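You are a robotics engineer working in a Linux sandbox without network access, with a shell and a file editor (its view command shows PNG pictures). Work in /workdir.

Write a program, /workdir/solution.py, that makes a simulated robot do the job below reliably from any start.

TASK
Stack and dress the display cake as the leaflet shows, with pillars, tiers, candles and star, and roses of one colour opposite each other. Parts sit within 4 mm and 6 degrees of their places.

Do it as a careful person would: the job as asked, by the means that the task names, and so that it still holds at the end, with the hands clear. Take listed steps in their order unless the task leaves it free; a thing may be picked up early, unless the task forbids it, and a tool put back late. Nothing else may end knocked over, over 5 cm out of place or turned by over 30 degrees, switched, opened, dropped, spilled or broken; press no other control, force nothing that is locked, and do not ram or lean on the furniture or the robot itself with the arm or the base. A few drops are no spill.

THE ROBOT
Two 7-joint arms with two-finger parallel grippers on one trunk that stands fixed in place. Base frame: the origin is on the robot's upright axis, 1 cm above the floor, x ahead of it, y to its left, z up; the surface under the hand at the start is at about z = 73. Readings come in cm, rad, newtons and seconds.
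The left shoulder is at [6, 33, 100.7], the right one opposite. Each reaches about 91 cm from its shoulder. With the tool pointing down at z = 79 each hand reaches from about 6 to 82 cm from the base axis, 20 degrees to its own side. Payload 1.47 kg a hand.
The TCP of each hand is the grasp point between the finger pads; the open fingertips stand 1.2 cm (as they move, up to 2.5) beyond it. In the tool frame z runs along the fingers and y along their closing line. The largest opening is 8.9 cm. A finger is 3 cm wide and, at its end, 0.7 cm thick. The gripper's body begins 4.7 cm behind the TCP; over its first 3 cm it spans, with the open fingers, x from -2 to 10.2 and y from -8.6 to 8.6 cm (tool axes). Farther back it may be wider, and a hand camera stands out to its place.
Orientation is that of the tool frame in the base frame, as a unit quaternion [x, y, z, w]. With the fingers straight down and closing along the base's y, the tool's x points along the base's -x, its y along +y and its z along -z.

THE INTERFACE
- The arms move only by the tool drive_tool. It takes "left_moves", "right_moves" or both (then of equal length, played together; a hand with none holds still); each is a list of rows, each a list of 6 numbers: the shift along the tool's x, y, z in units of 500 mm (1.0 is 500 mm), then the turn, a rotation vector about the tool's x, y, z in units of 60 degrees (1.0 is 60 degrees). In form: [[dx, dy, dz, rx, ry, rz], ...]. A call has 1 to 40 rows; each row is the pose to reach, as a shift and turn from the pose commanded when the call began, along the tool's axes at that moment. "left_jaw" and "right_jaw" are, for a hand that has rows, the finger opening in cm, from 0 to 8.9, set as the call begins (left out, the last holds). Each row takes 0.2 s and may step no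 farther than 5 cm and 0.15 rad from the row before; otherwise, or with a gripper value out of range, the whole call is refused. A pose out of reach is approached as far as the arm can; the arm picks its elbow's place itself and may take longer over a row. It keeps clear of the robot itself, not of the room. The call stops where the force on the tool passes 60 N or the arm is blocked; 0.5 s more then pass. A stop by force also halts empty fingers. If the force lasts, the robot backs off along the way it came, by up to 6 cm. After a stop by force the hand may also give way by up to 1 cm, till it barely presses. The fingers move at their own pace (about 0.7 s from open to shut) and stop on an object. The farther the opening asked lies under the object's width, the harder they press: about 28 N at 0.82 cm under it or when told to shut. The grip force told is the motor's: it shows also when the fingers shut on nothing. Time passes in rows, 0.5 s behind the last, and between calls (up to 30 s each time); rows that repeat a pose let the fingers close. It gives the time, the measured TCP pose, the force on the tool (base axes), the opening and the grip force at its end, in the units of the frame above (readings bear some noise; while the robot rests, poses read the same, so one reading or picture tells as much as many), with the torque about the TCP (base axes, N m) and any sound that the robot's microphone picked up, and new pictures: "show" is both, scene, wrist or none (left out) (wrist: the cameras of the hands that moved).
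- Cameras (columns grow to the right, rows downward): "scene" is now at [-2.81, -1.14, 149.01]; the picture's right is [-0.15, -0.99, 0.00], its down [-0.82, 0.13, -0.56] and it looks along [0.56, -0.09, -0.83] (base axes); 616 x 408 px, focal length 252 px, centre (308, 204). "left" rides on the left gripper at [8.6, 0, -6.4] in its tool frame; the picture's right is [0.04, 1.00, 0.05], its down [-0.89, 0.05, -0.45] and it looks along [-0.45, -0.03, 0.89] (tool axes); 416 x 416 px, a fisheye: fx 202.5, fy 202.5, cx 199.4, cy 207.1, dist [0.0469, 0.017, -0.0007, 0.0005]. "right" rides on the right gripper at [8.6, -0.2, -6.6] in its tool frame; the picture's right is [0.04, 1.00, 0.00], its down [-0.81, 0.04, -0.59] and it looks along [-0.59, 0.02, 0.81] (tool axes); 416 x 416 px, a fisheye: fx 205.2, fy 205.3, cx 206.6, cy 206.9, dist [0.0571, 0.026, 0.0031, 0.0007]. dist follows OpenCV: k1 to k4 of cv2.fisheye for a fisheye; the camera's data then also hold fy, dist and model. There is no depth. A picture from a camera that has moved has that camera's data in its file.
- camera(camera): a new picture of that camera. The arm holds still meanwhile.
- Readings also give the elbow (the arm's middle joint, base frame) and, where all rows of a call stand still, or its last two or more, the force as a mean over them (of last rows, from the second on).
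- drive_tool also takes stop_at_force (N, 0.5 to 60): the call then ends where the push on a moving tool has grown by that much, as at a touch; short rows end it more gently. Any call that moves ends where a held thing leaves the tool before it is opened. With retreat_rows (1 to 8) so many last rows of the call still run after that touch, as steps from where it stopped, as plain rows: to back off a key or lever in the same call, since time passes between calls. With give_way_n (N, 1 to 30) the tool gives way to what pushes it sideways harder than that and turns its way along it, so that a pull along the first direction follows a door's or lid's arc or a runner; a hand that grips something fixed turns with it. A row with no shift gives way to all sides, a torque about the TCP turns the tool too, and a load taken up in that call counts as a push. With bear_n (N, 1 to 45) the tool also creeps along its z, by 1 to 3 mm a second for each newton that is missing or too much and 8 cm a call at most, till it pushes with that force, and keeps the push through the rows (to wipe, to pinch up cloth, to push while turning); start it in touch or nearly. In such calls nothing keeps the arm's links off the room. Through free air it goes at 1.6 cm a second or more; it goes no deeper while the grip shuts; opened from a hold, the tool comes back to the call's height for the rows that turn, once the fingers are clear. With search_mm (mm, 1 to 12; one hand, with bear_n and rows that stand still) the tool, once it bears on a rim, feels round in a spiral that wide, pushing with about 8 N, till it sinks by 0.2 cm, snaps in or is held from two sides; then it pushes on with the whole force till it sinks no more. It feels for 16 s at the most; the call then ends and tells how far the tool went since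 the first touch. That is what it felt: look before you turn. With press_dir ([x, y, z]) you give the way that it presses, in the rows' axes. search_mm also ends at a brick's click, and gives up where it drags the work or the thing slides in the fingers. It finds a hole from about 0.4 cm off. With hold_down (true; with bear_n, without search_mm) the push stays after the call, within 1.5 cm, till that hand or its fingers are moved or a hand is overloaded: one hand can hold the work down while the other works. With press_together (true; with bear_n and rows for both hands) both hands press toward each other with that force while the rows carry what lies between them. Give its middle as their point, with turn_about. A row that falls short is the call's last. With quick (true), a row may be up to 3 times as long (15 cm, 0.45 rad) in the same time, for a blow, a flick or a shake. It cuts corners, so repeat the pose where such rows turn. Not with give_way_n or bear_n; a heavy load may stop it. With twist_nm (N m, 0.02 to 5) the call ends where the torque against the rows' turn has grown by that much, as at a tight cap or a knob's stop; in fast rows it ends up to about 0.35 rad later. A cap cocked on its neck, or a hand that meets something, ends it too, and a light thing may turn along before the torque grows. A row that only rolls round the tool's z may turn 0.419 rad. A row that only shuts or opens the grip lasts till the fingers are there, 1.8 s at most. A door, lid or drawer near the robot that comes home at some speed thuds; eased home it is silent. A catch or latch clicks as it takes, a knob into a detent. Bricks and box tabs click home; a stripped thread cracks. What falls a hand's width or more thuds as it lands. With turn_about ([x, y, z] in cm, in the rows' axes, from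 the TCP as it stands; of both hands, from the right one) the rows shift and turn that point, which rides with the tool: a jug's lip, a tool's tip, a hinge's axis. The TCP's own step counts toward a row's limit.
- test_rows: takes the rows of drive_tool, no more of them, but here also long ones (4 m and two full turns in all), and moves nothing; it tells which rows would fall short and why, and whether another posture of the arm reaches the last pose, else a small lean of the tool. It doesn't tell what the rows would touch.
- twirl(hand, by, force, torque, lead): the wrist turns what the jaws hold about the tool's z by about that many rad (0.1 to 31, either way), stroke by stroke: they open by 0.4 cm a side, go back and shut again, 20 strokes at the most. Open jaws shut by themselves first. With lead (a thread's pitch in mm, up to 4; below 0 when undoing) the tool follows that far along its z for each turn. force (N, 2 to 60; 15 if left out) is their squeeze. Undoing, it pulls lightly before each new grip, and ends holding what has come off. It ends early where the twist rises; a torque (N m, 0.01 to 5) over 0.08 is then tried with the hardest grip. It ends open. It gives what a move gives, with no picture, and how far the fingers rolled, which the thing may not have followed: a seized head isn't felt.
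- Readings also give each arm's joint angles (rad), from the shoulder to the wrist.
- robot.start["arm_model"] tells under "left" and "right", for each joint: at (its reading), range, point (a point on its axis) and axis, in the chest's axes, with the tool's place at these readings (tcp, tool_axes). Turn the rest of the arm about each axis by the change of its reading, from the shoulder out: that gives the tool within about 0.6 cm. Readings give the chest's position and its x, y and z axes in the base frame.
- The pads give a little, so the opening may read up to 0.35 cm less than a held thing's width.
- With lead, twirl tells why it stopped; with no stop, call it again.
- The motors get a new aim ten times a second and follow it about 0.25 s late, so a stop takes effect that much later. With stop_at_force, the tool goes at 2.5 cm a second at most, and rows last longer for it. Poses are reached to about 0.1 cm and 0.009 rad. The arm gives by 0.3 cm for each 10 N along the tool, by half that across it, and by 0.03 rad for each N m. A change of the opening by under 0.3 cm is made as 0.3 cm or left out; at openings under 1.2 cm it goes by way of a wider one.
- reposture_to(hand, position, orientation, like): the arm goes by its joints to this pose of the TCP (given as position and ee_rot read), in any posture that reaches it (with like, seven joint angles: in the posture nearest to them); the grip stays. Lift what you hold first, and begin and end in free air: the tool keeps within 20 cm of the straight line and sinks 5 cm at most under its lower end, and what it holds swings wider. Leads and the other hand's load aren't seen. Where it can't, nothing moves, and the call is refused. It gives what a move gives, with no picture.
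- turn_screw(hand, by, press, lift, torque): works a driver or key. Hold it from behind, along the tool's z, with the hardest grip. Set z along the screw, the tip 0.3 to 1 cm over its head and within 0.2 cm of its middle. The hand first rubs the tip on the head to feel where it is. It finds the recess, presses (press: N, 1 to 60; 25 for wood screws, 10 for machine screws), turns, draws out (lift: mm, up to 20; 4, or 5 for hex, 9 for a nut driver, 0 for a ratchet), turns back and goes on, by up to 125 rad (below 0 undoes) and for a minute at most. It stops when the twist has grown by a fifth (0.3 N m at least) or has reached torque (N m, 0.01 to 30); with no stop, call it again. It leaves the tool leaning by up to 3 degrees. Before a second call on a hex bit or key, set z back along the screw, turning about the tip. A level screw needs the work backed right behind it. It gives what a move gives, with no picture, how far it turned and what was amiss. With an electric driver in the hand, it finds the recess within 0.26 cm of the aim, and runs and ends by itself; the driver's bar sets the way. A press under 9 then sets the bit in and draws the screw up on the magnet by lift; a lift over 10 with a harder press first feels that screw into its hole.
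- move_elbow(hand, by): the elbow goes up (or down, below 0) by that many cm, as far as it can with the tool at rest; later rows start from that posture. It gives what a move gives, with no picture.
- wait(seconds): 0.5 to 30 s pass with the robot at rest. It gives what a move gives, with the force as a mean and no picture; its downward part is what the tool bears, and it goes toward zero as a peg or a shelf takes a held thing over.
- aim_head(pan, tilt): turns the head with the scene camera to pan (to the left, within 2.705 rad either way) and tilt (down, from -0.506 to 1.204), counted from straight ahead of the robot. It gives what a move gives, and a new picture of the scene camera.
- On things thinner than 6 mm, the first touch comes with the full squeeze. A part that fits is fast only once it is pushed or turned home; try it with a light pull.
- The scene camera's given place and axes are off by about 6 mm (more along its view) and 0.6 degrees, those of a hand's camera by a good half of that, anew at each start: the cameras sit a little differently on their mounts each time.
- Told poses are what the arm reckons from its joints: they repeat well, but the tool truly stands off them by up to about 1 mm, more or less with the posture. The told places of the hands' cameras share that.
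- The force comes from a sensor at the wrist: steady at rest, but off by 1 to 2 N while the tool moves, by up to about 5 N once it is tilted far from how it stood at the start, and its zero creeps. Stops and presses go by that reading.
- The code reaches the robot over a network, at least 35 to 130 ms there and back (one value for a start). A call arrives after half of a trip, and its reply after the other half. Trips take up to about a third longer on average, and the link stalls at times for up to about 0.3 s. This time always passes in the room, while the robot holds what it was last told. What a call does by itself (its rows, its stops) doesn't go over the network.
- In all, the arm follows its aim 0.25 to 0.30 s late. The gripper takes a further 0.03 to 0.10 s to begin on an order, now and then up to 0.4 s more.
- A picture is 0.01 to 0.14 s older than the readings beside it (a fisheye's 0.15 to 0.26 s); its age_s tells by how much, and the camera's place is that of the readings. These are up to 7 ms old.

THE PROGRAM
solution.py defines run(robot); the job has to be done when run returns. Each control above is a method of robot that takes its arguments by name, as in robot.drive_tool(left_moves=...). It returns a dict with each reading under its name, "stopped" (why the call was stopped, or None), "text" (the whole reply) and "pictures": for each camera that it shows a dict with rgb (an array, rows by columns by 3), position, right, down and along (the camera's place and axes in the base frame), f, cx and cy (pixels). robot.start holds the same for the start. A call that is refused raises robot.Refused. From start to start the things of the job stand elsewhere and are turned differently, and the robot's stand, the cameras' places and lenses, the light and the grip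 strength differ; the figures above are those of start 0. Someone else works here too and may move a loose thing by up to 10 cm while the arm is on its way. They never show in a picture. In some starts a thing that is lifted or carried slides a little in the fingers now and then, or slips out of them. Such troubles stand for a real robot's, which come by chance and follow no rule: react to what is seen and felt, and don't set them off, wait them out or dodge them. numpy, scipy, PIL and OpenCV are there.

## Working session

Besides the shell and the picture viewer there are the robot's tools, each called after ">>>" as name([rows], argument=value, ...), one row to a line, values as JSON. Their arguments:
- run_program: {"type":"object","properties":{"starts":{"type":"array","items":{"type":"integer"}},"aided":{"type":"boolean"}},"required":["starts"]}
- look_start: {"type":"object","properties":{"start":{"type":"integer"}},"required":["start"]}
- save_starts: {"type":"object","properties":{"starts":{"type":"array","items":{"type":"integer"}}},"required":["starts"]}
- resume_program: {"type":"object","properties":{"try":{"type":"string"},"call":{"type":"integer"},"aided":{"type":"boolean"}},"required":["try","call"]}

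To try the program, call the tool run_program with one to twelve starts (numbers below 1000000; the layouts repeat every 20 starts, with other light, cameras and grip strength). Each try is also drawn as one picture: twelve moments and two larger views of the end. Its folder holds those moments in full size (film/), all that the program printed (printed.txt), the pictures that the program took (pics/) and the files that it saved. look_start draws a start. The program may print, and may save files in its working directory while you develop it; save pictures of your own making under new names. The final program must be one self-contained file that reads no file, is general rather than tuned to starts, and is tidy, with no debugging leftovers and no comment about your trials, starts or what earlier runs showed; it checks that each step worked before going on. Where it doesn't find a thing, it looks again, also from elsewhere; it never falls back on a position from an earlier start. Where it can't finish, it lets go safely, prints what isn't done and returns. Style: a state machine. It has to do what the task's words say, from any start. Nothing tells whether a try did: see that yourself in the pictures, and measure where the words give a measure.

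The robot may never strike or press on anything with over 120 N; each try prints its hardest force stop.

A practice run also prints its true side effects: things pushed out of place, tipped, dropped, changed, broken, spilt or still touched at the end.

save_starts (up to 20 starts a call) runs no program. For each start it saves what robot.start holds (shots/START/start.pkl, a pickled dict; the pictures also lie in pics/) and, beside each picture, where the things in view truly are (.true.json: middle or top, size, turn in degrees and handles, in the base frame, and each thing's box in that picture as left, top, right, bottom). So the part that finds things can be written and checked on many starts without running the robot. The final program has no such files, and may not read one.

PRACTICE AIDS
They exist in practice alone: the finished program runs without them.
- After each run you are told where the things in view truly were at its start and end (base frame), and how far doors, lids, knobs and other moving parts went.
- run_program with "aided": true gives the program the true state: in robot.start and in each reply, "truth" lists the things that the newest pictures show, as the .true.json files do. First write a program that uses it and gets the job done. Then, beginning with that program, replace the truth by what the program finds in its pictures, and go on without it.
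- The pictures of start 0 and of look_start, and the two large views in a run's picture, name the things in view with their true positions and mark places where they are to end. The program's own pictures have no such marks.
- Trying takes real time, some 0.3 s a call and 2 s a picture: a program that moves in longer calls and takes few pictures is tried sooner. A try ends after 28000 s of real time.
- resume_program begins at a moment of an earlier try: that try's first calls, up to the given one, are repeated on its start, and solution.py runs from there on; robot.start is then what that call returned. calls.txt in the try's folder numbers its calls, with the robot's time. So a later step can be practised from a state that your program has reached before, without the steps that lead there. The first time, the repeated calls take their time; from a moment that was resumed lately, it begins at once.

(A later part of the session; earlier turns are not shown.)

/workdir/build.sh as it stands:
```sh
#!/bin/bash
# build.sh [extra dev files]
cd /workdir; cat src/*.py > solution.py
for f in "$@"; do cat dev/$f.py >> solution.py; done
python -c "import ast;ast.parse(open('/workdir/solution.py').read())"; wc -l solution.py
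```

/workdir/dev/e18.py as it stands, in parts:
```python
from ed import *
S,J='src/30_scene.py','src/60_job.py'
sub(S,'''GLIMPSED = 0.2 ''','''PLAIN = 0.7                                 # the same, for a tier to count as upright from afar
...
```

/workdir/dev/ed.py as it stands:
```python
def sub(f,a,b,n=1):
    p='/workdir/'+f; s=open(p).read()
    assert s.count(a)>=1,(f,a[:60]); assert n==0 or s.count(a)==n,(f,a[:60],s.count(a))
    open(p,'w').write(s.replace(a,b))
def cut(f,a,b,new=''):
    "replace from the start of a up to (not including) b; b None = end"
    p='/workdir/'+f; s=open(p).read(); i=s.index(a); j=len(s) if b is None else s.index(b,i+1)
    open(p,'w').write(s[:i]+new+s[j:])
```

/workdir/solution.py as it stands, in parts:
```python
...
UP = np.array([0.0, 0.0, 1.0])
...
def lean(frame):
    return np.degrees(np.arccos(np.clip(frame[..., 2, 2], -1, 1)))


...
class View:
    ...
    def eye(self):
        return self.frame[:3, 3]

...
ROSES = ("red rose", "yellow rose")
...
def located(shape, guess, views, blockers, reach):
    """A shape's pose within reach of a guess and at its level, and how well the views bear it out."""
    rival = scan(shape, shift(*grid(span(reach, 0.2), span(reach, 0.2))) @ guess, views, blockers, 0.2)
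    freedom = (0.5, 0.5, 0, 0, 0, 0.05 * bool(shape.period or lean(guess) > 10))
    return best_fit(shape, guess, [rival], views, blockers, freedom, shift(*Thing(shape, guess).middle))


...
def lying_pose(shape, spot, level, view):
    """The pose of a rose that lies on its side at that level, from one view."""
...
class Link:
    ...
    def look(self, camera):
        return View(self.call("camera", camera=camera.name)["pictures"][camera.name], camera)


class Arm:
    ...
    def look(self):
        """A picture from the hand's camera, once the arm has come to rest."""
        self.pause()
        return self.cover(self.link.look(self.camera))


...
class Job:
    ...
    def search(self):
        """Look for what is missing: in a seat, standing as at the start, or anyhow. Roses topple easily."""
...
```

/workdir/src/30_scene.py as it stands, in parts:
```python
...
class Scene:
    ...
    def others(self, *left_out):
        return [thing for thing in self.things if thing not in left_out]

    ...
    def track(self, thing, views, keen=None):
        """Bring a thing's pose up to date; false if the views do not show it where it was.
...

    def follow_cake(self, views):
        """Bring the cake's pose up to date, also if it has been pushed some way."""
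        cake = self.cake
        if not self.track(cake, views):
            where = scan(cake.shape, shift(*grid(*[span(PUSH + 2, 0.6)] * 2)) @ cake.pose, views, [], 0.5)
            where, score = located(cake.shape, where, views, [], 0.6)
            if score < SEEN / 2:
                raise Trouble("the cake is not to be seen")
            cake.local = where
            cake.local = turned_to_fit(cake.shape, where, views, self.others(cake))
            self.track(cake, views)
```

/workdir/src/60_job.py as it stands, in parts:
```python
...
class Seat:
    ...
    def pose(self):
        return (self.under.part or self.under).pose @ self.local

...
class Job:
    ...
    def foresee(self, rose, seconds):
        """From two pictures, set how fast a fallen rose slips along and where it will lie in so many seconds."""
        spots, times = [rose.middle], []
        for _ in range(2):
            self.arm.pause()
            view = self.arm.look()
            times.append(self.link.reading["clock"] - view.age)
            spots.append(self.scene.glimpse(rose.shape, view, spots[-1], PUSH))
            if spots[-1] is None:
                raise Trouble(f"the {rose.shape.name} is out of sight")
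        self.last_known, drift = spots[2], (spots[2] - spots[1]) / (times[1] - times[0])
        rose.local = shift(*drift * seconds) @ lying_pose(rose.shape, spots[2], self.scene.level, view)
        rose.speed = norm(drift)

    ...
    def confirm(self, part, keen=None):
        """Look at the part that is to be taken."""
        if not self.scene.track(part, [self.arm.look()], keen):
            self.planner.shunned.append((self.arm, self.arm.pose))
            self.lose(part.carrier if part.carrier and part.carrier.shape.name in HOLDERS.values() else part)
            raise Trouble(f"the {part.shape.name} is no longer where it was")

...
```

```bash
cd /workdir/dev && python - <<'EOF'
from ed import *
sub('src/30_scene.py','''    def follow_cake(self, views):
''','''    def toppled(self, part, view):
        """Whether a rose that is listed as standing on the table is clearly seen to lie on its side."""
        shape = part.shape
        if shape.name not in ROSES or lean(part.pose) > 10 or part.pose[2, 3] > self.level + 1:
            return False
        sight = part.pose[:3, 3] + shape.body * UP - view.eye
        spot = view.eye + sight * (self.level + shape.girth - view.eye[2]) / sight[2]
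        standing, lying = (located(shape, where, [view], self.others(part), 0.5)[1]
                           for where in (part.pose, lying_pose(shape, spot, self.level, view)))
        return lying > standing + 0.3

    def follow_cake(self, views):
''')
sub('src/60_job.py','''        if not self.scene.track(part, [self.arm.look()], keen):
''','''        view = self.arm.look()
        if not self.scene.track(part, [view], keen) or self.scene.toppled(part, view):
''')
EOF
cd /workdir && sed -i 's/^ALWAYS, LIMIT, DROPS = .*/ALWAYS, LIMIT, DROPS = False, 2500, 0/' dev/job_run.py && ./build.sh harness job_run && python -m py_compile solution.py
```

```text
2238 solution.py
```

>>> resume_program(try="040_start81", call=265, aided=true)

```text
start 81: the program ran to its end; ended at 1922 s after 856 calls; force stops 0; side effects: none; picture: runs/045_start81/film.png
truly, at the start (base frame, cm): bottom cake tier middle [58.2, -5.3, 78.5], turned -91.0 degrees; cake pillar middle [41.5, 22.2, 80.0], turned -78.0 degrees; cake pillar middle [47.2, 23.1, 80.0], turned 68.0 degrees; cake pillar middle [42.5, 16.5, 80.0], turned -47.0 degrees; cake pillar middle [48.1, 17.4, 80.0], turned -58.0 degrees; yellow sugar rose middle [76.6, -25.3, 76.7], turned 45.0 degrees; red sugar rose middle [71.7, 0.3, 76.7], turned -132.0 degrees; yellow sugar rose middle [75.0, -5.9, 76.7], turned 33.0 degrees; red sugar rose middle [76.3, -31.3, 76.7], turned 26.0 degrees; middle cake tier middle [59.1, 18.0, 79.1], turned -69.0 degrees; top cake tier middle [39.8, 5.0, 77.2], turned -47.0 degrees; cake candle middle [57.9, -20.4, 79.8], turned 4.0 degrees; cake candle middle [57.9, -25.2, 79.8], turned -32.0 degrees; cake candle middle [63.7, -20.5, 79.8], turned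 -41.0 degrees; cake candle middle [63.6, -30.1, 79.8], turned 137.0 degrees; star topper middle [63.6, -25.3, 79.8], turned 31.0 degrees
truly, at the end (base frame, cm): bottom cake tier middle [58.2, -5.3, 78.5], turned -91.0 degrees; cake pillar middle [55.3, -2.4, 82.9], turned -78.0 degrees; cake pillar middle [55.2, -8.1, 82.9], turned 79.0 degrees; cake pillar middle [61.0, -8.2, 82.9], turned -46.0 degrees; red sugar rose middle [58.0, -11.6, 82.1], turned -110.0 degrees; yellow sugar rose middle [51.8, -5.2, 82.1], turned 150.0 degrees; red sugar rose middle [58.2, 1.0, 82.1], turned -1.0 degrees; middle cake tier middle [58.1, -5.3, 90.3], turned -91.0 degrees; top cake tier middle [58.1, -5.2, 94.0], turned -48.0 degrees; cake candle middle [58.1, -9.2, 94.1], turned -57.0 degrees; cake candle middle [58.2, -1.3, 94.1], turned 87.0 degrees; cake candle middle [54.2, -5.2, 94.1], turned -27.0 degrees; cake candle middle [62.1, -5.3, 94.1], turned 168.0 degrees; star topper middle [58.1, -5.2, 98.6], turned 89.0 degrees; candy stick middle [46.4, 42.1, 78.3], turned 10.0 degrees; lollipop middle [53.7, 36.5, 78.9], turned -87.0 degrees
settle 174 yellow rose True; settle 195 red rose True; settle 215 red rose True; locate: the yellow rose is no longer where it was
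  @ 217 222; pursue 254 CHOOSE []; set_down: the yellow rose had to be set down
  @ 270 277; pursue 314 CHOOSE []; set_down: the yellow rose had to be set down
  @ 332 338; pursue 376 CHOOSE []; exam 450 [0.08 0.47 0.08]; The cake is stacked and dressed.
```

```bash
cd /workdir && ./build.sh && python -m py_compile solution.py && cp solution.py backup_clean_3.py && md5sum solution.py && awk 'length>120' solution.py | wc -l && grep -n -E "open\(|pickle|truth|Proxy|DevJob" solution.py; python -m pyflakes solution.py 2>&1 | head
```

```text
2113 solution.py
c058c460e080e6330feb4f341ca454b5  solution.py
0
python3.13: No module named pyflakes
```

>>> run_program(starts=[84,85,86,87,88,89,90,91,92,93,94,95])

```text
start 84: the program ran to its end; ended at 1004 s after 617 calls; force stops 0; side effects: none; picture: runs/046_start84/film.png
truly, at the start (base frame, cm): bottom cake tier middle [53.3, -3.5, 76.6], turned 93.0 degrees; cake pillar middle [60.6, 22.1, 78.1], turned -78.0 degrees; cake pillar middle [66.3, 22.7, 78.1], turned 68.0 degrees; cake pillar middle [61.2, 16.4, 78.1], turned 145.0 degrees; cake pillar middle [66.9, 17.0, 78.1], turned -92.0 degrees; yellow sugar rose middle [36.2, -1.3, 74.9], turned -133.0 degrees; red sugar rose middle [62.1, -14.8, 74.9], turned 9.0 degrees; yellow sugar rose middle [42.9, -21.3, 74.9], turned 130.0 degrees; red sugar rose middle [59.9, -41.0, 74.9], turned 134.0 degrees; middle cake tier middle [46.7, 16.3, 77.2], turned -94.0 degrees; top cake tier middle [40.8, -29.9, 75.3], turned 97.0 degrees; cake candle middle [60.4, -21.4, 77.9], turned 64.0 degrees; cake candle middle [60.1, -26.2, 77.9], turned 135.0 degrees; cake candle middle [66.2, -21.9, 77.9], turned -37.0 degrees; cake candle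 middle [65.4, -31.4, 77.9], turned 123.0 degrees; star topper middle [65.8, -26.7, 77.9], turned -102.0 degrees
truly, at the end (base frame, cm): bottom cake tier middle [53.3, -3.5, 76.6], turned 93.0 degrees; cake pillar middle [50.5, -6.4, 81.0], turned -102.0 degrees; cake pillar middle [50.3, -0.8, 81.0], turned 77.0 degrees; yellow sugar rose middle [47.0, -3.8, 80.2], turned -136.0 degrees; red sugar rose middle [53.6, -9.7, 80.2], turned 18.0 degrees; red sugar rose middle [53.0, 2.9, 80.2], turned 138.0 degrees; middle cake tier middle [53.2, -3.4, 88.3], turned -88.0 degrees; top cake tier middle [53.2, -3.4, 92.0], turned 100.0 degrees; cake candle middle [53.1, 0.5, 92.1], turned -6.0 degrees; cake candle middle [57.1, -3.3, 92.1], turned 172.0 degrees; cake candle middle [49.3, -3.6, 92.1], turned 29.0 degrees; cake candle middle [53.3, -7.3, 92.1], turned 159.0 degrees; star topper middle [53.2, -3.3, 96.6], turned -88.0 degrees; candy stick middle [38.9, 41.5, 76.3], turned 38.0 degrees; lollipop middle [45.5, 42.3, 76.8], turned -73.0 degrees; lollipop middle [46.8, 38.0, 76.8], turned -73.0 degrees
The cake is stacked and dressed.

start 85: the program ran to its end; ended at 1044 s after 625 calls; force stops 0; side effects: none; picture: runs/046_start85/film.png
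truly, at the start (base frame, cm): bottom cake tier middle [61.1, -4.8, 78.0], turned -75.0 degrees; cake pillar middle [60.2, 17.0, 79.4], turned 61.0 degrees; cake pillar middle [66.0, 16.7, 79.4], turned -121.0 degrees; cake pillar middle [59.9, 11.2, 79.4], turned -59.0 degrees; cake pillar middle [65.7, 10.9, 79.4], turned 94.0 degrees; yellow sugar rose middle [45.4, 0.8, 76.2], turned 56.0 degrees; red sugar rose middle [55.2, -17.1, 76.2], turned -111.0 degrees; yellow sugar rose middle [83.9, -34.1, 76.2], turned 58.0 degrees; red sugar rose middle [40.3, -8.9, 76.2], turned 95.0 degrees; middle cake tier middle [45.0, 17.8, 78.5], turned -66.0 degrees; top cake tier middle [42.6, -19.4, 76.6], turned -110.0 degrees; cake candle middle [56.9, -22.7, 79.2], turned 114.0 degrees; cake candle middle [58.1, -27.4, 79.2], turned -44.0 degrees; cake candle middle [62.5, -21.3, 79.2], turned -18.0 degrees; cake candle middle [64.9, -30.6, 79.2], turned -173.0 degrees; star topper middle [63.7, -25.9, 79.2], turned 56.0 degrees
truly, at the end (base frame, cm): bottom cake tier middle [61.1, -4.8, 78.0], turned -75.0 degrees; cake pillar middle [64.7, -6.8, 82.3], turned 48.0 degrees; cake pillar middle [63.1, -1.3, 82.3], turned -122.0 degrees; cake pillar middle [59.1, -8.3, 82.3], turned -59.0 degrees; cake pillar middle [57.6, -2.8, 82.3], turned 90.0 degrees; yellow sugar rose middle [67.2, -3.1, 81.6], turned 50.0 degrees; red sugar rose middle [59.5, 1.4, 81.6], turned -71.0 degrees; yellow sugar rose middle [55.0, -6.4, 81.6], turned 56.0 degrees; red sugar rose middle [62.8, -10.9, 81.6], turned 88.0 degrees; middle cake tier middle [61.1, -4.8, 89.7], turned -74.0 degrees; top cake tier middle [61.1, -4.8, 93.4], turned -110.0 degrees; cake candle middle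 [60.0, -1.0, 93.5], turned 55.0 degrees; cake candle middle [62.2, -8.6, 93.5], turned -87.0 degrees; cake candle middle [57.3, -5.8, 93.5], turned -137.0 degrees; cake candle middle [64.9, -3.7, 93.5], turned -147.0 degrees; star topper middle [61.1, -4.9, 98.0], turned 105.0 degrees
The cake is stacked and dressed.

start 86: the program ran to its end; ended at 1082 s after 653 calls; force stops 0; side effects: none; picture: runs/046_start86/film.png
truly, at the start (base frame, cm): bottom cake tier middle [57.2, -8.9, 78.3], turned -87.0 degrees; cake pillar middle [57.6, -25.8, 79.8], turned -51.0 degrees; cake pillar middle [62.8, -28.3, 79.8], turned -169.0 degrees; cake pillar middle [55.1, -30.9, 79.8], turned -41.0 degrees; cake pillar middle [60.3, -33.5, 79.8], turned -122.0 degrees; yellow sugar rose middle [39.3, -3.6, 76.5], turned -67.0 degrees; red sugar rose middle [71.0, -8.3, 76.5], turned 166.0 degrees; yellow sugar rose middle [53.3, -45.1, 76.5], turned 171.0 degrees; red sugar rose middle [44.4, -25.9, 76.5], turned 29.0 degrees; middle cake tier middle [48.2, 15.6, 78.9], turned -48.0 degrees; top cake tier middle [37.9, -40.0, 76.9], turned -137.0 degrees; cake candle middle [69.0, 12.7, 79.5], turned 84.0 degrees; cake candle middle [65.8, 9.0, 79.5], turned 142.0 degrees; cake candle middle [73.3, 8.9, 79.5], turned 51.0 degrees; cake candle middle [67.0, 1.6, 79.5], turned 24.0 degrees; star topper middle [70.2, 5.3, 79.6], turned -37.0 degrees
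truly, at the end (base frame, cm): bottom cake tier middle [57.2, -8.9, 78.3], turned -87.0 degrees; cake pillar middle [54.2, -6.2, 82.7], turned -47.0 degrees; cake pillar middle [54.5, -11.8, 82.7], turned -163.0 degrees; yellow sugar rose middle [63.5, -8.6, 81.9], turned -76.0 degrees; red sugar rose middle [56.9, -2.5, 81.9], turned -56.0 degrees; yellow sugar rose middle [50.9, -9.1, 81.9], turned -168.0 degrees; red sugar rose middle [57.5, -15.2, 81.9], turned 32.0 degrees; middle cake tier middle [57.2, -8.9, 90.0], turned -87.0 degrees; top cake tier middle [57.1, -8.9, 93.7], turned -158.0 degrees; cake candle middle [61.1, -8.7, 93.8], turned 83.0 degrees; cake candle middle [57.0, -5.0, 93.8], turned 93.0 degrees; cake candle middle [57.3, -12.9, 93.8], turned -41.0 degrees; cake candle middle [53.3, -9.1, 93.8], turned 129.0 degrees; star topper middle [57.2, -8.9, 98.3], turned -87.0 degrees; candy stick middle [50.2, 36.7, 78.1], turned 34.0 degrees; lollipop middle [57.2, 34.9, 78.8], turned -94.0 degrees
The cake is stacked and dressed.

start 87: the program ran to its end; ended at 1497 s after 898 calls; force stops 0; side effects: none; picture: runs/046_start87/film.png
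truly, at the start (base frame, cm): bottom cake tier middle [50.4, -1.1, 77.8], turned -105.0 degrees; cake pillar middle [48.2, 26.6, 79.5], turned -76.0 degrees; cake pillar middle [54.1, 24.3, 79.5], turned -161.0 degrees; cake pillar middle [45.9, 20.8, 79.5], turned -106.0 degrees; cake pillar middle [51.8, 18.4, 79.5], turned 150.0 degrees; yellow sugar rose middle [53.0, -40.5, 75.9], turned -5.0 degrees; red sugar rose middle [40.2, -40.5, 75.9], turned -89.0 degrees; yellow sugar rose middle [25.3, -15.9, 75.9], turned -114.0 degrees; red sugar rose middle [32.4, -14.2, 75.9], turned -10.0 degrees; middle cake tier middle [33.3, 20.3, 78.5], turned 92.0 degrees; top cake tier middle [32.2, -24.3, 76.3], turned 6.0 degrees; cake candle middle [49.1, -18.0, 79.2], turned 130.0 degrees; cake candle middle [48.9, -23.3, 79.2], turned 28.0 degrees; cake candle middle [55.4, -18.2, 79.2], turned 125.0 degrees; cake candle middle [55.1, -28.8, 79.2], turned -23.0 degrees; star topper middle [55.3, -23.5, 79.3], turned -107.0 degrees
truly, at the end (base frame, cm): bottom cake tier middle [50.4, -1.1, 77.8], turned -105.0 degrees; cake pillar middle [46.5, -3.3, 82.6], turned -90.0 degrees; cake pillar middle [52.6, -4.9, 82.6], turned -110.0 degrees; yellow sugar rose middle [43.6, 0.8, 81.8], turned 89.0 degrees; red sugar rose middle [48.6, -7.8, 81.8], turned -142.0 degrees; yellow sugar rose middle [57.1, -2.9, 81.8], turned -114.0 degrees; middle cake tier middle [50.4, -1.1, 90.7], turned 75.0 degrees; top cake tier middle [50.3, -1.1, 94.8], turned 5.0 degrees; cake candle middle [49.3, -5.2, 95.0], turned -138.0 degrees; cake candle middle [51.5, 3.1, 95.0], turned 135.0 degrees; cake candle middle [46.2, 0.0, 95.0], turned 140.0 degrees; cake candle middle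 [54.6, -2.2, 95.0], turned 9.0 degrees; star topper middle [50.4, -1.1, 99.9], turned -105.0 degrees; lollipop middle [36.6, 37.9, 77.3], turned -81.0 degrees; lollipop middle [37.2, 33.8, 77.3], turned -81.0 degrees; candy stick middle [30.5, 38.1, 76.8], turned 99.0 degrees
grasp: the red rose is no longer where it was
set_down: the red rose had to be set down
The cake is stacked and dressed.

start 88: the program ran to its end; ended at 1199 s after 768 calls; force stops 0; side effects: none; picture: runs/046_start88/film.png
truly, at the start (base frame, cm): bottom cake tier middle [57.2, -9.0, 78.0], turned -100.0 degrees; cake pillar middle [59.5, 17.9, 79.7], turned 5.0 degrees; cake pillar middle [65.2, 20.8, 79.7], turned 179.0 degrees; cake pillar middle [62.4, 12.2, 79.7], turned 22.0 degrees; cake pillar middle [68.1, 15.0, 79.7], turned 126.0 degrees; red sugar rose middle [67.9, -24.1, 76.0], turned -52.0 degrees; yellow sugar rose middle [42.9, 5.5, 76.0], turned -9.0 degrees; red sugar rose middle [47.5, -41.6, 76.0], turned -113.0 degrees; yellow sugar rose middle [43.1, -13.0, 76.0], turned -20.0 degrees; middle cake tier middle [45.5, 19.7, 78.6], turned -73.0 degrees; top cake tier middle [38.4, -23.3, 76.5], turned -162.0 degrees; cake candle middle [53.0, -24.4, 79.4], turned 20.0 degrees; cake candle middle [53.0, -29.7, 79.4], turned 133.0 degrees; cake candle middle [59.3, -24.3, 79.4], turned 91.0 degrees; cake candle middle [59.5, -35.0, 79.4], turned -79.0 degrees; star topper middle [59.4, -29.6, 79.4], turned -14.0 degrees
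truly, at the end (base frame, cm): bottom cake tier middle [54.9, -2.6, 78.0], turned -100.0 degrees; cake pillar middle [52.3, 1.0, 82.9], turned 52.0 degrees; cake pillar middle [51.2, -5.2, 82.9], turned 27.0 degrees; cake pillar middle [57.5, -6.3, 82.9], turned 125.0 degrees; yellow sugar rose middle [53.7, -9.6, 82.0], turned 19.0 degrees; red sugar rose middle [47.9, -1.4, 82.0], turned -94.0 degrees; yellow sugar rose middle [56.0, 4.3, 82.0], turned 60.0 degrees; middle cake tier middle [54.9, -2.6, 91.0], turned -100.0 degrees; top cake tier middle [54.8, -2.6, 95.2], turned -161.0 degrees; cake candle middle [55.6, 1.7, 95.3], turned 53.0 degrees; cake candle middle [54.2, -6.9, 95.3], turned -116.0 degrees; cake candle middle [50.6, -1.9, 95.3], turned 125.0 degrees; cake candle middle [59.2, -3.4, 95.3], turned -44.0 degrees; star topper middle [54.8, -2.6, 100.2], turned -100.0 degrees; pick holder middle [52.9, -29.8, 75.5], turned -89.0 degrees; candy stick middle [55.4, 39.8, 77.0], turned 101.0 degrees
aim: the bottom tier is no longer where it was
The cake is stacked and dressed.

start 89: the program ran to its end; ended at 1103 s after 633 calls; force stops 0; side effects: none; picture: runs/046_start89/film.png
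truly, at the start (base frame, cm): bottom cake tier middle [53.0, -2.7, 77.8], turned -75.0 degrees; cake pillar middle [56.7, 25.0, 79.3], turned -74.0 degrees; cake pillar middle [62.5, 25.7, 79.3], turned 123.0 degrees; cake pillar middle [57.4, 19.2, 79.3], turned -134.0 degrees; cake pillar middle [63.2, 19.9, 79.3], turned 92.0 degrees; red sugar rose middle [70.0, 12.8, 76.0], turned -10.0 degrees; yellow sugar rose middle [39.6, -34.9, 76.0], turned -45.0 degrees; red sugar rose middle [44.9, -29.1, 76.0], turned 173.0 degrees; yellow sugar rose middle [39.0, -8.0, 76.0], turned -131.0 degrees; middle cake tier middle [46.4, 19.0, 78.3], turned 107.0 degrees; top cake tier middle [44.1, -17.1, 76.4], turned 12.0 degrees; cake candle middle [59.6, -21.1, 79.0], turned -138.0 degrees; cake candle middle [61.9, -25.4, 79.0], turned 142.0 degrees; cake candle middle [64.8, -18.4, 79.0], turned -28.0 degrees; cake candle middle [69.3, -27.0, 79.0], turned -72.0 degrees; star topper middle [67.1, -22.7, 79.1], turned 16.0 degrees
truly, at the end (base frame, cm): bottom cake tier middle [53.0, -2.7, 77.8], turned -75.0 degrees; cake pillar middle [50.9, -6.2, 82.2], turned -32.0 degrees; cake pillar middle [49.4, -0.7, 82.2], turned 120.0 degrees; yellow sugar rose middle [51.3, 3.5, 81.4], turned -50.0 degrees; red sugar rose middle [46.8, -4.3, 81.4], turned 172.0 degrees; yellow sugar rose middle [54.6, -8.9, 81.4], turned -133.0 degrees; middle cake tier middle [53.0, -2.7, 89.6], turned 105.0 degrees; top cake tier middle [52.9, -2.7, 93.4], turned 2.0 degrees; cake candle middle [54.0, -6.6, 93.5], turned -180.0 degrees; cake candle middle [49.1, -3.6, 93.5], turned 169.0 degrees; cake candle middle [52.0, 1.2, 93.5], turned -85.0 degrees; cake candle middle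 [56.9, -1.6, 93.5], turned 170.0 degrees; star topper middle [52.9, -2.7, 98.0], turned 105.0 degrees; candy stick middle [43.3, 46.2, 77.1], turned 169.0 degrees; lollipop middle [50.7, 42.8, 77.6], turned -74.0 degrees; lollipop middle [49.5, 46.8, 77.6], turned -74.0 degrees
The cake is stacked and dressed.

start 90: the program ran to its end; ended at 1121 s after 728 calls; force stops 0; side effects: none; picture: runs/046_start90/film.png
truly, at the start (base frame, cm): bottom cake tier middle [65.3, -3.4, 78.0], turned -73.0 degrees; cake pillar middle [59.6, -22.9, 79.5], turned -86.0 degrees; cake pillar middle [65.0, -25.2, 79.5], turned 142.0 degrees; cake pillar middle [57.3, -28.2, 79.5], turned -116.0 degrees; cake pillar middle [62.6, -30.5, 79.5], turned -96.0 degrees; yellow sugar rose middle [50.4, -7.4, 76.2], turned -153.0 degrees; red sugar rose middle [50.5, -16.9, 76.2], turned 16.0 degrees; yellow sugar rose middle [54.8, -36.3, 76.2], turned 150.0 degrees; red sugar rose middle [69.8, -36.5, 76.2], turned -160.0 degrees; middle cake tier middle [52.0, 19.4, 78.5], turned -91.0 degrees; top cake tier middle [50.6, 5.8, 76.6], turned -79.0 degrees; cake candle middle [77.1, 19.7, 79.2], turned 102.0 degrees; cake candle middle [72.6, 21.5, 79.2], turned 149.0 degrees; cake candle middle [74.9, 14.3, 79.2], turned -24.0 degrees; cake candle middle [65.9, 17.9, 79.2], turned -45.0 degrees; star topper middle [70.4, 16.1, 79.3], turned -22.0 degrees
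truly, at the end (base frame, cm): bottom cake tier middle [65.3, -3.5, 78.0], turned -73.0 degrees; cake pillar middle [63.4, -7.1, 82.4], turned -88.0 degrees; cake pillar middle [61.7, -1.5, 82.4], turned -119.0 degrees; red sugar rose middle [67.2, -9.6, 81.6], turned 19.0 degrees; yellow sugar rose middle [59.2, -5.4, 81.6], turned 118.0 degrees; red sugar rose middle [63.5, 2.7, 81.6], turned 169.0 degrees; middle cake tier middle [65.4, -3.4, 89.8], turned -163.0 degrees; top cake tier middle [65.4, -3.5, 93.6], turned -78.0 degrees; cake candle middle [64.2, 0.4, 93.7], turned -25.0 degrees; cake candle middle [69.2, -2.2, 93.7], turned 114.0 degrees; cake candle middle [61.6, -4.5, 93.7], turned 14.0 degrees; cake candle middle [66.6, -7.2, 93.7], turned 45.0 degrees; star topper middle [65.4, -3.5, 98.2], turned -73.0 degrees; candy stick middle [52.2, 42.3, 77.7], turned 111.0 degrees; lollipop middle [59.5, 37.1, 78.3], turned -84.0 degrees; lollipop middle [59.1, 41.7, 78.3], turned -84.0 degrees
The cake is stacked and dressed.

start 91: the program ran to its end; ended at 1422 s after 901 calls; force stops 0; side effects: none; picture: runs/046_start91/film.png
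truly, at the start (base frame, cm): bottom cake tier middle [49.8, -4.0, 77.6], turned -91.0 degrees; cake pillar middle [41.8, -27.4, 79.3], turned -157.0 degrees; cake pillar middle [48.0, -25.6, 79.3], turned 82.0 degrees; cake pillar middle [43.6, -33.6, 79.3], turned 27.0 degrees; cake pillar middle [49.8, -31.8, 79.3], turned 43.0 degrees; red sugar rose middle [62.5, -19.0, 75.6], turned -118.0 degrees; yellow sugar rose middle [27.2, -5.5, 75.6], turned 174.0 degrees; red sugar rose middle [30.5, -14.8, 75.6], turned 80.0 degrees; yellow sugar rose middle [62.3, -25.1, 75.6], turned -137.0 degrees; middle cake tier middle [35.4, 22.3, 78.3], turned -71.0 degrees; top cake tier middle [31.1, -24.4, 76.1], turned 167.0 degrees; cake candle middle [52.7, 23.9, 79.0], turned -22.0 degrees; cake candle middle [53.1, 18.5, 79.0], turned 104.0 degrees; cake candle middle [59.2, 24.3, 79.0], turned 83.0 degrees; cake candle middle [60.0, 13.5, 79.0], turned 119.0 degrees; star topper middle [59.6, 18.9, 79.1], turned 93.0 degrees
truly, at the end (base frame, cm): bottom cake tier middle [49.8, -4.0, 77.6], turned -91.0 degrees; cake pillar middle [46.6, -7.2, 82.5], turned -159.0 degrees; cake pillar middle [46.6, -0.7, 82.5], turned 74.0 degrees; red sugar rose middle [57.0, -4.2, 81.7], turned -105.0 degrees; yellow sugar rose middle [49.7, -11.1, 81.7], turned -2.0 degrees; red sugar rose middle [42.7, -3.9, 81.7], turned 80.0 degrees; yellow sugar rose middle [50.0, 3.1, 81.7], turned -137.0 degrees; middle cake tier middle [49.9, -4.0, 90.8], turned -90.0 degrees; top cake tier middle [49.8, -4.0, 95.0], turned 167.0 degrees; cake candle middle [54.3, -4.0, 95.1], turned -56.0 degrees; cake candle middle [49.9, -8.4, 95.1], turned -7.0 degrees; cake candle middle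 [49.8, 0.4, 95.1], turned 48.0 degrees; cake candle middle [45.5, -4.0, 95.1], turned -154.0 degrees; star topper middle [49.8, -4.0, 100.1], turned 90.0 degrees; lollipop middle [41.5, 36.7, 77.4], turned -104.0 degrees; lollipop middle [42.6, 41.0, 77.4], turned -104.0 degrees
grasp: the yellow rose is no longer where it was
set_down: the yellow rose had to be set down
The cake is stacked and dressed.

start 92: the program ran to its end; ended at 1006 s after 620 calls; force stops 0; side effects: none; picture: runs/046_start92/film.png
truly, at the start (base frame, cm): bottom cake tier middle [64.2, 1.7, 78.8], turned -83.0 degrees; cake pillar middle [69.3, 28.2, 80.5], turned -14.0 degrees; cake pillar middle [75.5, 26.4, 80.5], turned 133.0 degrees; cake pillar middle [67.5, 22.0, 80.5], turned 87.0 degrees; cake pillar middle [73.7, 20.2, 80.5], turned -179.0 degrees; red sugar rose middle [68.1, -36.7, 76.8], turned 26.0 degrees; yellow sugar rose middle [55.1, -40.8, 76.8], turned 28.0 degrees; red sugar rose middle [62.7, -38.9, 76.8], turned 105.0 degrees; yellow sugar rose middle [54.4, -31.9, 76.8], turned -21.0 degrees; middle cake tier middle [52.9, 25.2, 79.4], turned -62.0 degrees; top cake tier middle [45.9, -13.6, 77.3], turned 72.0 degrees; cake candle middle [63.3, -17.3, 80.2], turned 97.0 degrees; cake candle middle [64.4, -22.6, 80.2], turned -10.0 degrees; cake candle middle [69.6, -16.0, 80.2], turned 56.0 degrees; cake candle middle [71.8, -26.6, 80.2], turned 175.0 degrees; star topper middle [70.7, -21.3, 80.3], turned -91.0 degrees
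truly, at the end (base frame, cm): bottom cake tier middle [64.2, 1.7, 78.8], turned -83.0 degrees; cake pillar middle [67.8, -1.1, 83.7], turned 142.0 degrees; cake pillar middle [61.4, -1.9, 83.7], turned 94.0 degrees; cake pillar middle [60.6, 4.5, 83.7], turned 178.0 degrees; yellow sugar rose middle [63.4, 8.8, 82.9], turned 144.0 degrees; red sugar rose middle [57.2, 0.8, 82.9], turned -162.0 degrees; yellow sugar rose middle [65.1, -5.4, 82.9], turned 85.0 degrees; middle cake tier middle [64.2, 1.7, 92.0], turned -83.0 degrees; top cake tier middle [64.1, 1.7, 96.2], turned 154.0 degrees; cake candle middle [64.7, -2.6, 96.3], turned -130.0 degrees; cake candle middle [68.6, 2.2, 96.3], turned 41.0 degrees; cake candle middle [59.8, 1.2, 96.3], turned 87.0 degrees; cake candle middle [63.6, 6.2, 96.3], turned -159.0 degrees; star topper middle [64.1, 1.7, 101.3], turned -83.0 degrees; candy stick middle [47.6, 46.9, 78.1], turned 17.0 degrees; lollipop middle [53.9, 40.3, 78.7], turned -96.0 degrees
The cake is stacked and dressed.

start 93: the program ran to its end; ended at 1039 s after 617 calls; force stops 0; side effects: none; picture: runs/046_start93/film.png
truly, at the start (base frame, cm): bottom cake tier middle [54.3, -0.6, 78.3], turned -89.0 degrees; cake pillar middle [37.9, 25.0, 79.8], turned 57.0 degrees; cake pillar middle [43.8, 24.7, 79.8], turned -82.0 degrees; cake pillar middle [37.6, 19.1, 79.8], turned -9.0 degrees; cake pillar middle [43.5, 18.8, 79.8], turned -140.0 degrees; yellow sugar rose middle [53.3, -38.7, 76.5], turned -69.0 degrees; red sugar rose middle [71.0, -17.6, 76.5], turned -82.0 degrees; yellow sugar rose middle [46.5, -35.2, 76.5], turned -112.0 degrees; red sugar rose middle [68.4, -37.5, 76.5], turned -70.0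 degrees; middle cake tier middle [59.6, 21.9, 78.9], turned -61.0 degrees; top cake tier middle [36.5, -4.7, 76.9], turned 174.0 degrees; cake candle middle [57.1, -17.6, 79.6], turned -173.0 degrees; cake candle middle [58.3, -22.4, 79.6], turned 63.0 degrees; cake candle middle [62.8, -16.1, 79.6], turned 63.0 degrees; cake candle middle [65.3, -25.7, 79.6], turned -50.0 degrees; star topper middle [64.0, -20.9, 79.6], turned 71.0 degrees
truly, at the end (base frame, cm): bottom cake tier middle [54.3, -0.6, 78.3], turned -89.0 degrees; cake pillar middle [51.3, 2.2, 82.8], turned 47.0 degrees; cake pillar middle [51.3, -3.6, 82.8], turned -14.0 degrees; cake pillar middle [57.2, -3.5, 82.8], turned -135.0 degrees; yellow sugar rose middle [47.8, -0.7, 82.0], turned -67.0 degrees; red sugar rose middle [54.2, 5.9, 82.0], turned -4.0 degrees; red sugar rose middle [54.3, -7.2, 82.0], turned -102.0 degrees; middle cake tier middle [54.2, -0.6, 90.3], turned -89.0 degrees; top cake tier middle [54.2, -0.6, 94.2], turned 174.0 degrees; cake candle middle [54.2, 3.4, 94.3], turned 113.0 degrees; cake candle middle [54.3, -4.7, 94.3], turned -11.0 degrees; cake candle middle [50.1, -0.6, 94.3], turned 80.0 degrees; cake candle middle [58.2, -0.5, 94.3], turned -20.0 degrees; star topper middle [54.2, -0.6, 98.8], turned 90.0 degrees; lollipop middle [42.5, 38.4, 78.5], turned -132.0 degrees; lollipop middle [45.5, 41.7, 78.5], turned -132.0 degrees
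The cake is stacked and dressed.

start 94: the program ran to its end; ended at 1044 s after 633 calls; force stops 0; side effects: none; picture: runs/046_start94/film.png
truly, at the start (base frame, cm): bottom cake tier middle [48.9, -3.9, 77.0], turned -110.0 degrees; cake pillar middle [25.6, 26.8, 78.6], turned 2.0 degrees; cake pillar middle [31.3, 28.8, 78.6], turned 144.0 degrees; cake pillar middle [27.6, 21.1, 78.6], turned 58.0 degrees; cake pillar middle [33.3, 23.1, 78.6], turned -178.0 degrees; red sugar rose middle [50.4, -36.6, 75.1], turned 141.0 degrees; yellow sugar rose middle [61.5, -17.9, 75.1], turned 146.0 degrees; red sugar rose middle [60.7, -32.3, 75.1], turned -179.0 degrees; yellow sugar rose middle [29.7, -31.0, 75.1], turned -59.0 degrees; middle cake tier middle [43.1, -24.5, 77.6], turned -63.0 degrees; top cake tier middle [29.7, -13.7, 75.6], turned 88.0 degrees; cake candle middle [52.4, 17.5, 78.3], turned -120.0 degrees; cake candle middle [47.7, 19.3, 78.3], turned 1.0 degrees; cake candle middle [50.2, 11.9, 78.3], turned -78.0 degrees; cake candle middle [40.8, 15.5, 78.3], turned 59.0 degrees; star topper middle [45.5, 13.7, 78.4], turned -144.0 degrees
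truly, at the end (base frame, cm): bottom cake tier middle [48.9, -3.9, 77.0], turned -110.0 degrees; cake pillar middle [45.0, -5.7, 81.6], turned 161.0 degrees; red sugar rose middle [42.6, -1.6, 80.8], turned -126.0 degrees; yellow sugar rose middle [51.1, 2.4, 80.8], turned 148.0 degrees; yellow sugar rose middle [46.6, -10.2, 80.8], turned -58.0 degrees; middle cake tier middle [48.9, -3.9, 89.3], turned -110.0 degrees; top cake tier middle [48.8, -3.9, 93.3], turned 88.0 degrees; cake candle middle [50.3, 0.0, 93.4], turned -75.0 degrees; cake candle middle [45.0, -2.5, 93.4], turned 31.0 degrees; cake candle middle [47.5, -7.8, 93.4], turned 119.0 degrees; star topper middle [48.8, -4.0, 98.1], turned -110.0 degrees; lollipop middle [42.9, 39.1, 77.1], turned -81.0 degrees; lollipop middle [42.2, 43.7, 77.1], turned -81.0 degrees; candy stick middle [35.3, 43.9, 76.5], turned 9.0 degrees; pillar holder middle [29.4, 24.8, 75.5], turned -71.0 degrees; gingerbread man middle [41.4, 49.0, 77.5], turned -81.0 degrees
The cake is stacked and dressed.

start 95: the program ran to its end; ended at 1233 s after 729 calls; force stops 0; side effects: none; picture: runs/046_start95/film.png
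truly, at the start (base frame, cm): bottom cake tier middle [41.4, -11.7, 78.4], turned -83.0 degrees; cake pillar middle [47.9, 12.7, 79.8], turned 74.0 degrees; cake pillar middle [52.6, 9.4, 79.8], turned 129.0 degrees; cake pillar middle [44.6, 7.9, 79.8], turned 113.0 degrees; cake pillar middle [49.4, 4.6, 79.8], turned 179.0 degrees; red sugar rose middle [23.9, -26.2, 76.6], turned -123.0 degrees; yellow sugar rose middle [57.3, -30.4, 76.6], turned 120.0 degrees; red sugar rose middle [62.7, -29.8, 76.6], turned -14.0 degrees; yellow sugar rose middle [43.0, -45.9, 76.6], turned 92.0 degrees; middle cake tier middle [32.2, 12.3, 78.9], turned -89.0 degrees; top cake tier middle [25.8, -15.1, 77.0], turned 76.0 degrees; cake candle middle [44.5, -28.7, 79.6], turned -60.0 degrees; cake candle middle [44.3, -33.5, 79.6], turned 169.0 degrees; cake candle middle [50.3, -28.9, 79.6], turned 16.0 degrees; cake candle middle [49.9, -38.5, 79.6], turned -7.0 degrees; star topper middle [50.1, -33.7, 79.7], turned -20.0 degrees
truly, at the end (base frame, cm): bottom cake tier middle [41.3, -11.7, 78.4], turned -83.0 degrees; cake pillar middle [38.7, -14.9, 82.7], turned 112.0 degrees; cake pillar middle [38.1, -9.2, 82.7], turned 171.0 degrees; red sugar rose middle [35.0, -12.4, 82.0], turned -122.0 degrees; yellow sugar rose middle [42.1, -18.0, 82.0], turned 122.0 degrees; yellow sugar rose middle [40.5, -5.4, 82.0], turned 107.0 degrees; middle cake tier middle [41.2, -11.7, 90.1], turned -83.0 degrees; top cake tier middle [41.2, -11.8, 93.9], turned 76.0 degrees; cake candle middle [41.7, -15.7, 94.0], turned -109.0 degrees; cake candle middle [45.1, -11.2, 94.0], turned -32.0 degrees; cake candle middle [37.3, -12.2, 94.0], turned 159.0 degrees; cake candle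 middle [40.7, -7.8, 94.0], turned -118.0 degrees; star topper middle [41.2, -11.8, 98.4], turned -84.0 degrees; lollipop middle [42.8, 34.1, 78.3], turned -125.0 degrees; lollipop middle [45.2, 37.5, 78.3], turned -125.0 degrees; candy stick middle [40.9, 42.0, 77.8], turned 34.0 degrees
grasp: the red rose is no longer where it was
The cake is stacked and dressed.
```

```bash
cd /workdir && md5sum solution.py backup_clean_3.py runs/046_start84/solution.py && python - <<'EOF'
import glob,re,cv2,numpy as np
for part,starts in enumerate((range(84,88),range(88,92),range(92,96))):
    rows=[]
    for s in starts:
        fs=sorted((int(re.search(r'/(\d+)_\w+.png',f)[1]),f) for f in glob.glob(f'runs/046_start{s}/pics/*.png'))[-4:]
        ims=[]
        for i,f in fs:
            im=cv2.imread(f)[::-1,::-1][50:366,50:366]; im=cv2.resize(im,(390,390),interpolation=cv2.INTER_CUBIC)
            im=(255*(im/255)**.75).astype('uint8'); cv2.putText(im,f'{s} {i}',(3,14),0,.5,(0,255,0),1); ims.append(im)
        rows.append(np.hstack(ims))
    cv2.imwrite(f'/tmp/end{part}.png',np.vstack(rows))
EOF
```

```text
c058c460e080e6330feb4f341ca454b5  solution.py
c058c460e080e6330feb4f341ca454b5  backup_clean_3.py
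c058c460e080e6330feb4f341ca454b5  runs/046_start84/solution.py
```

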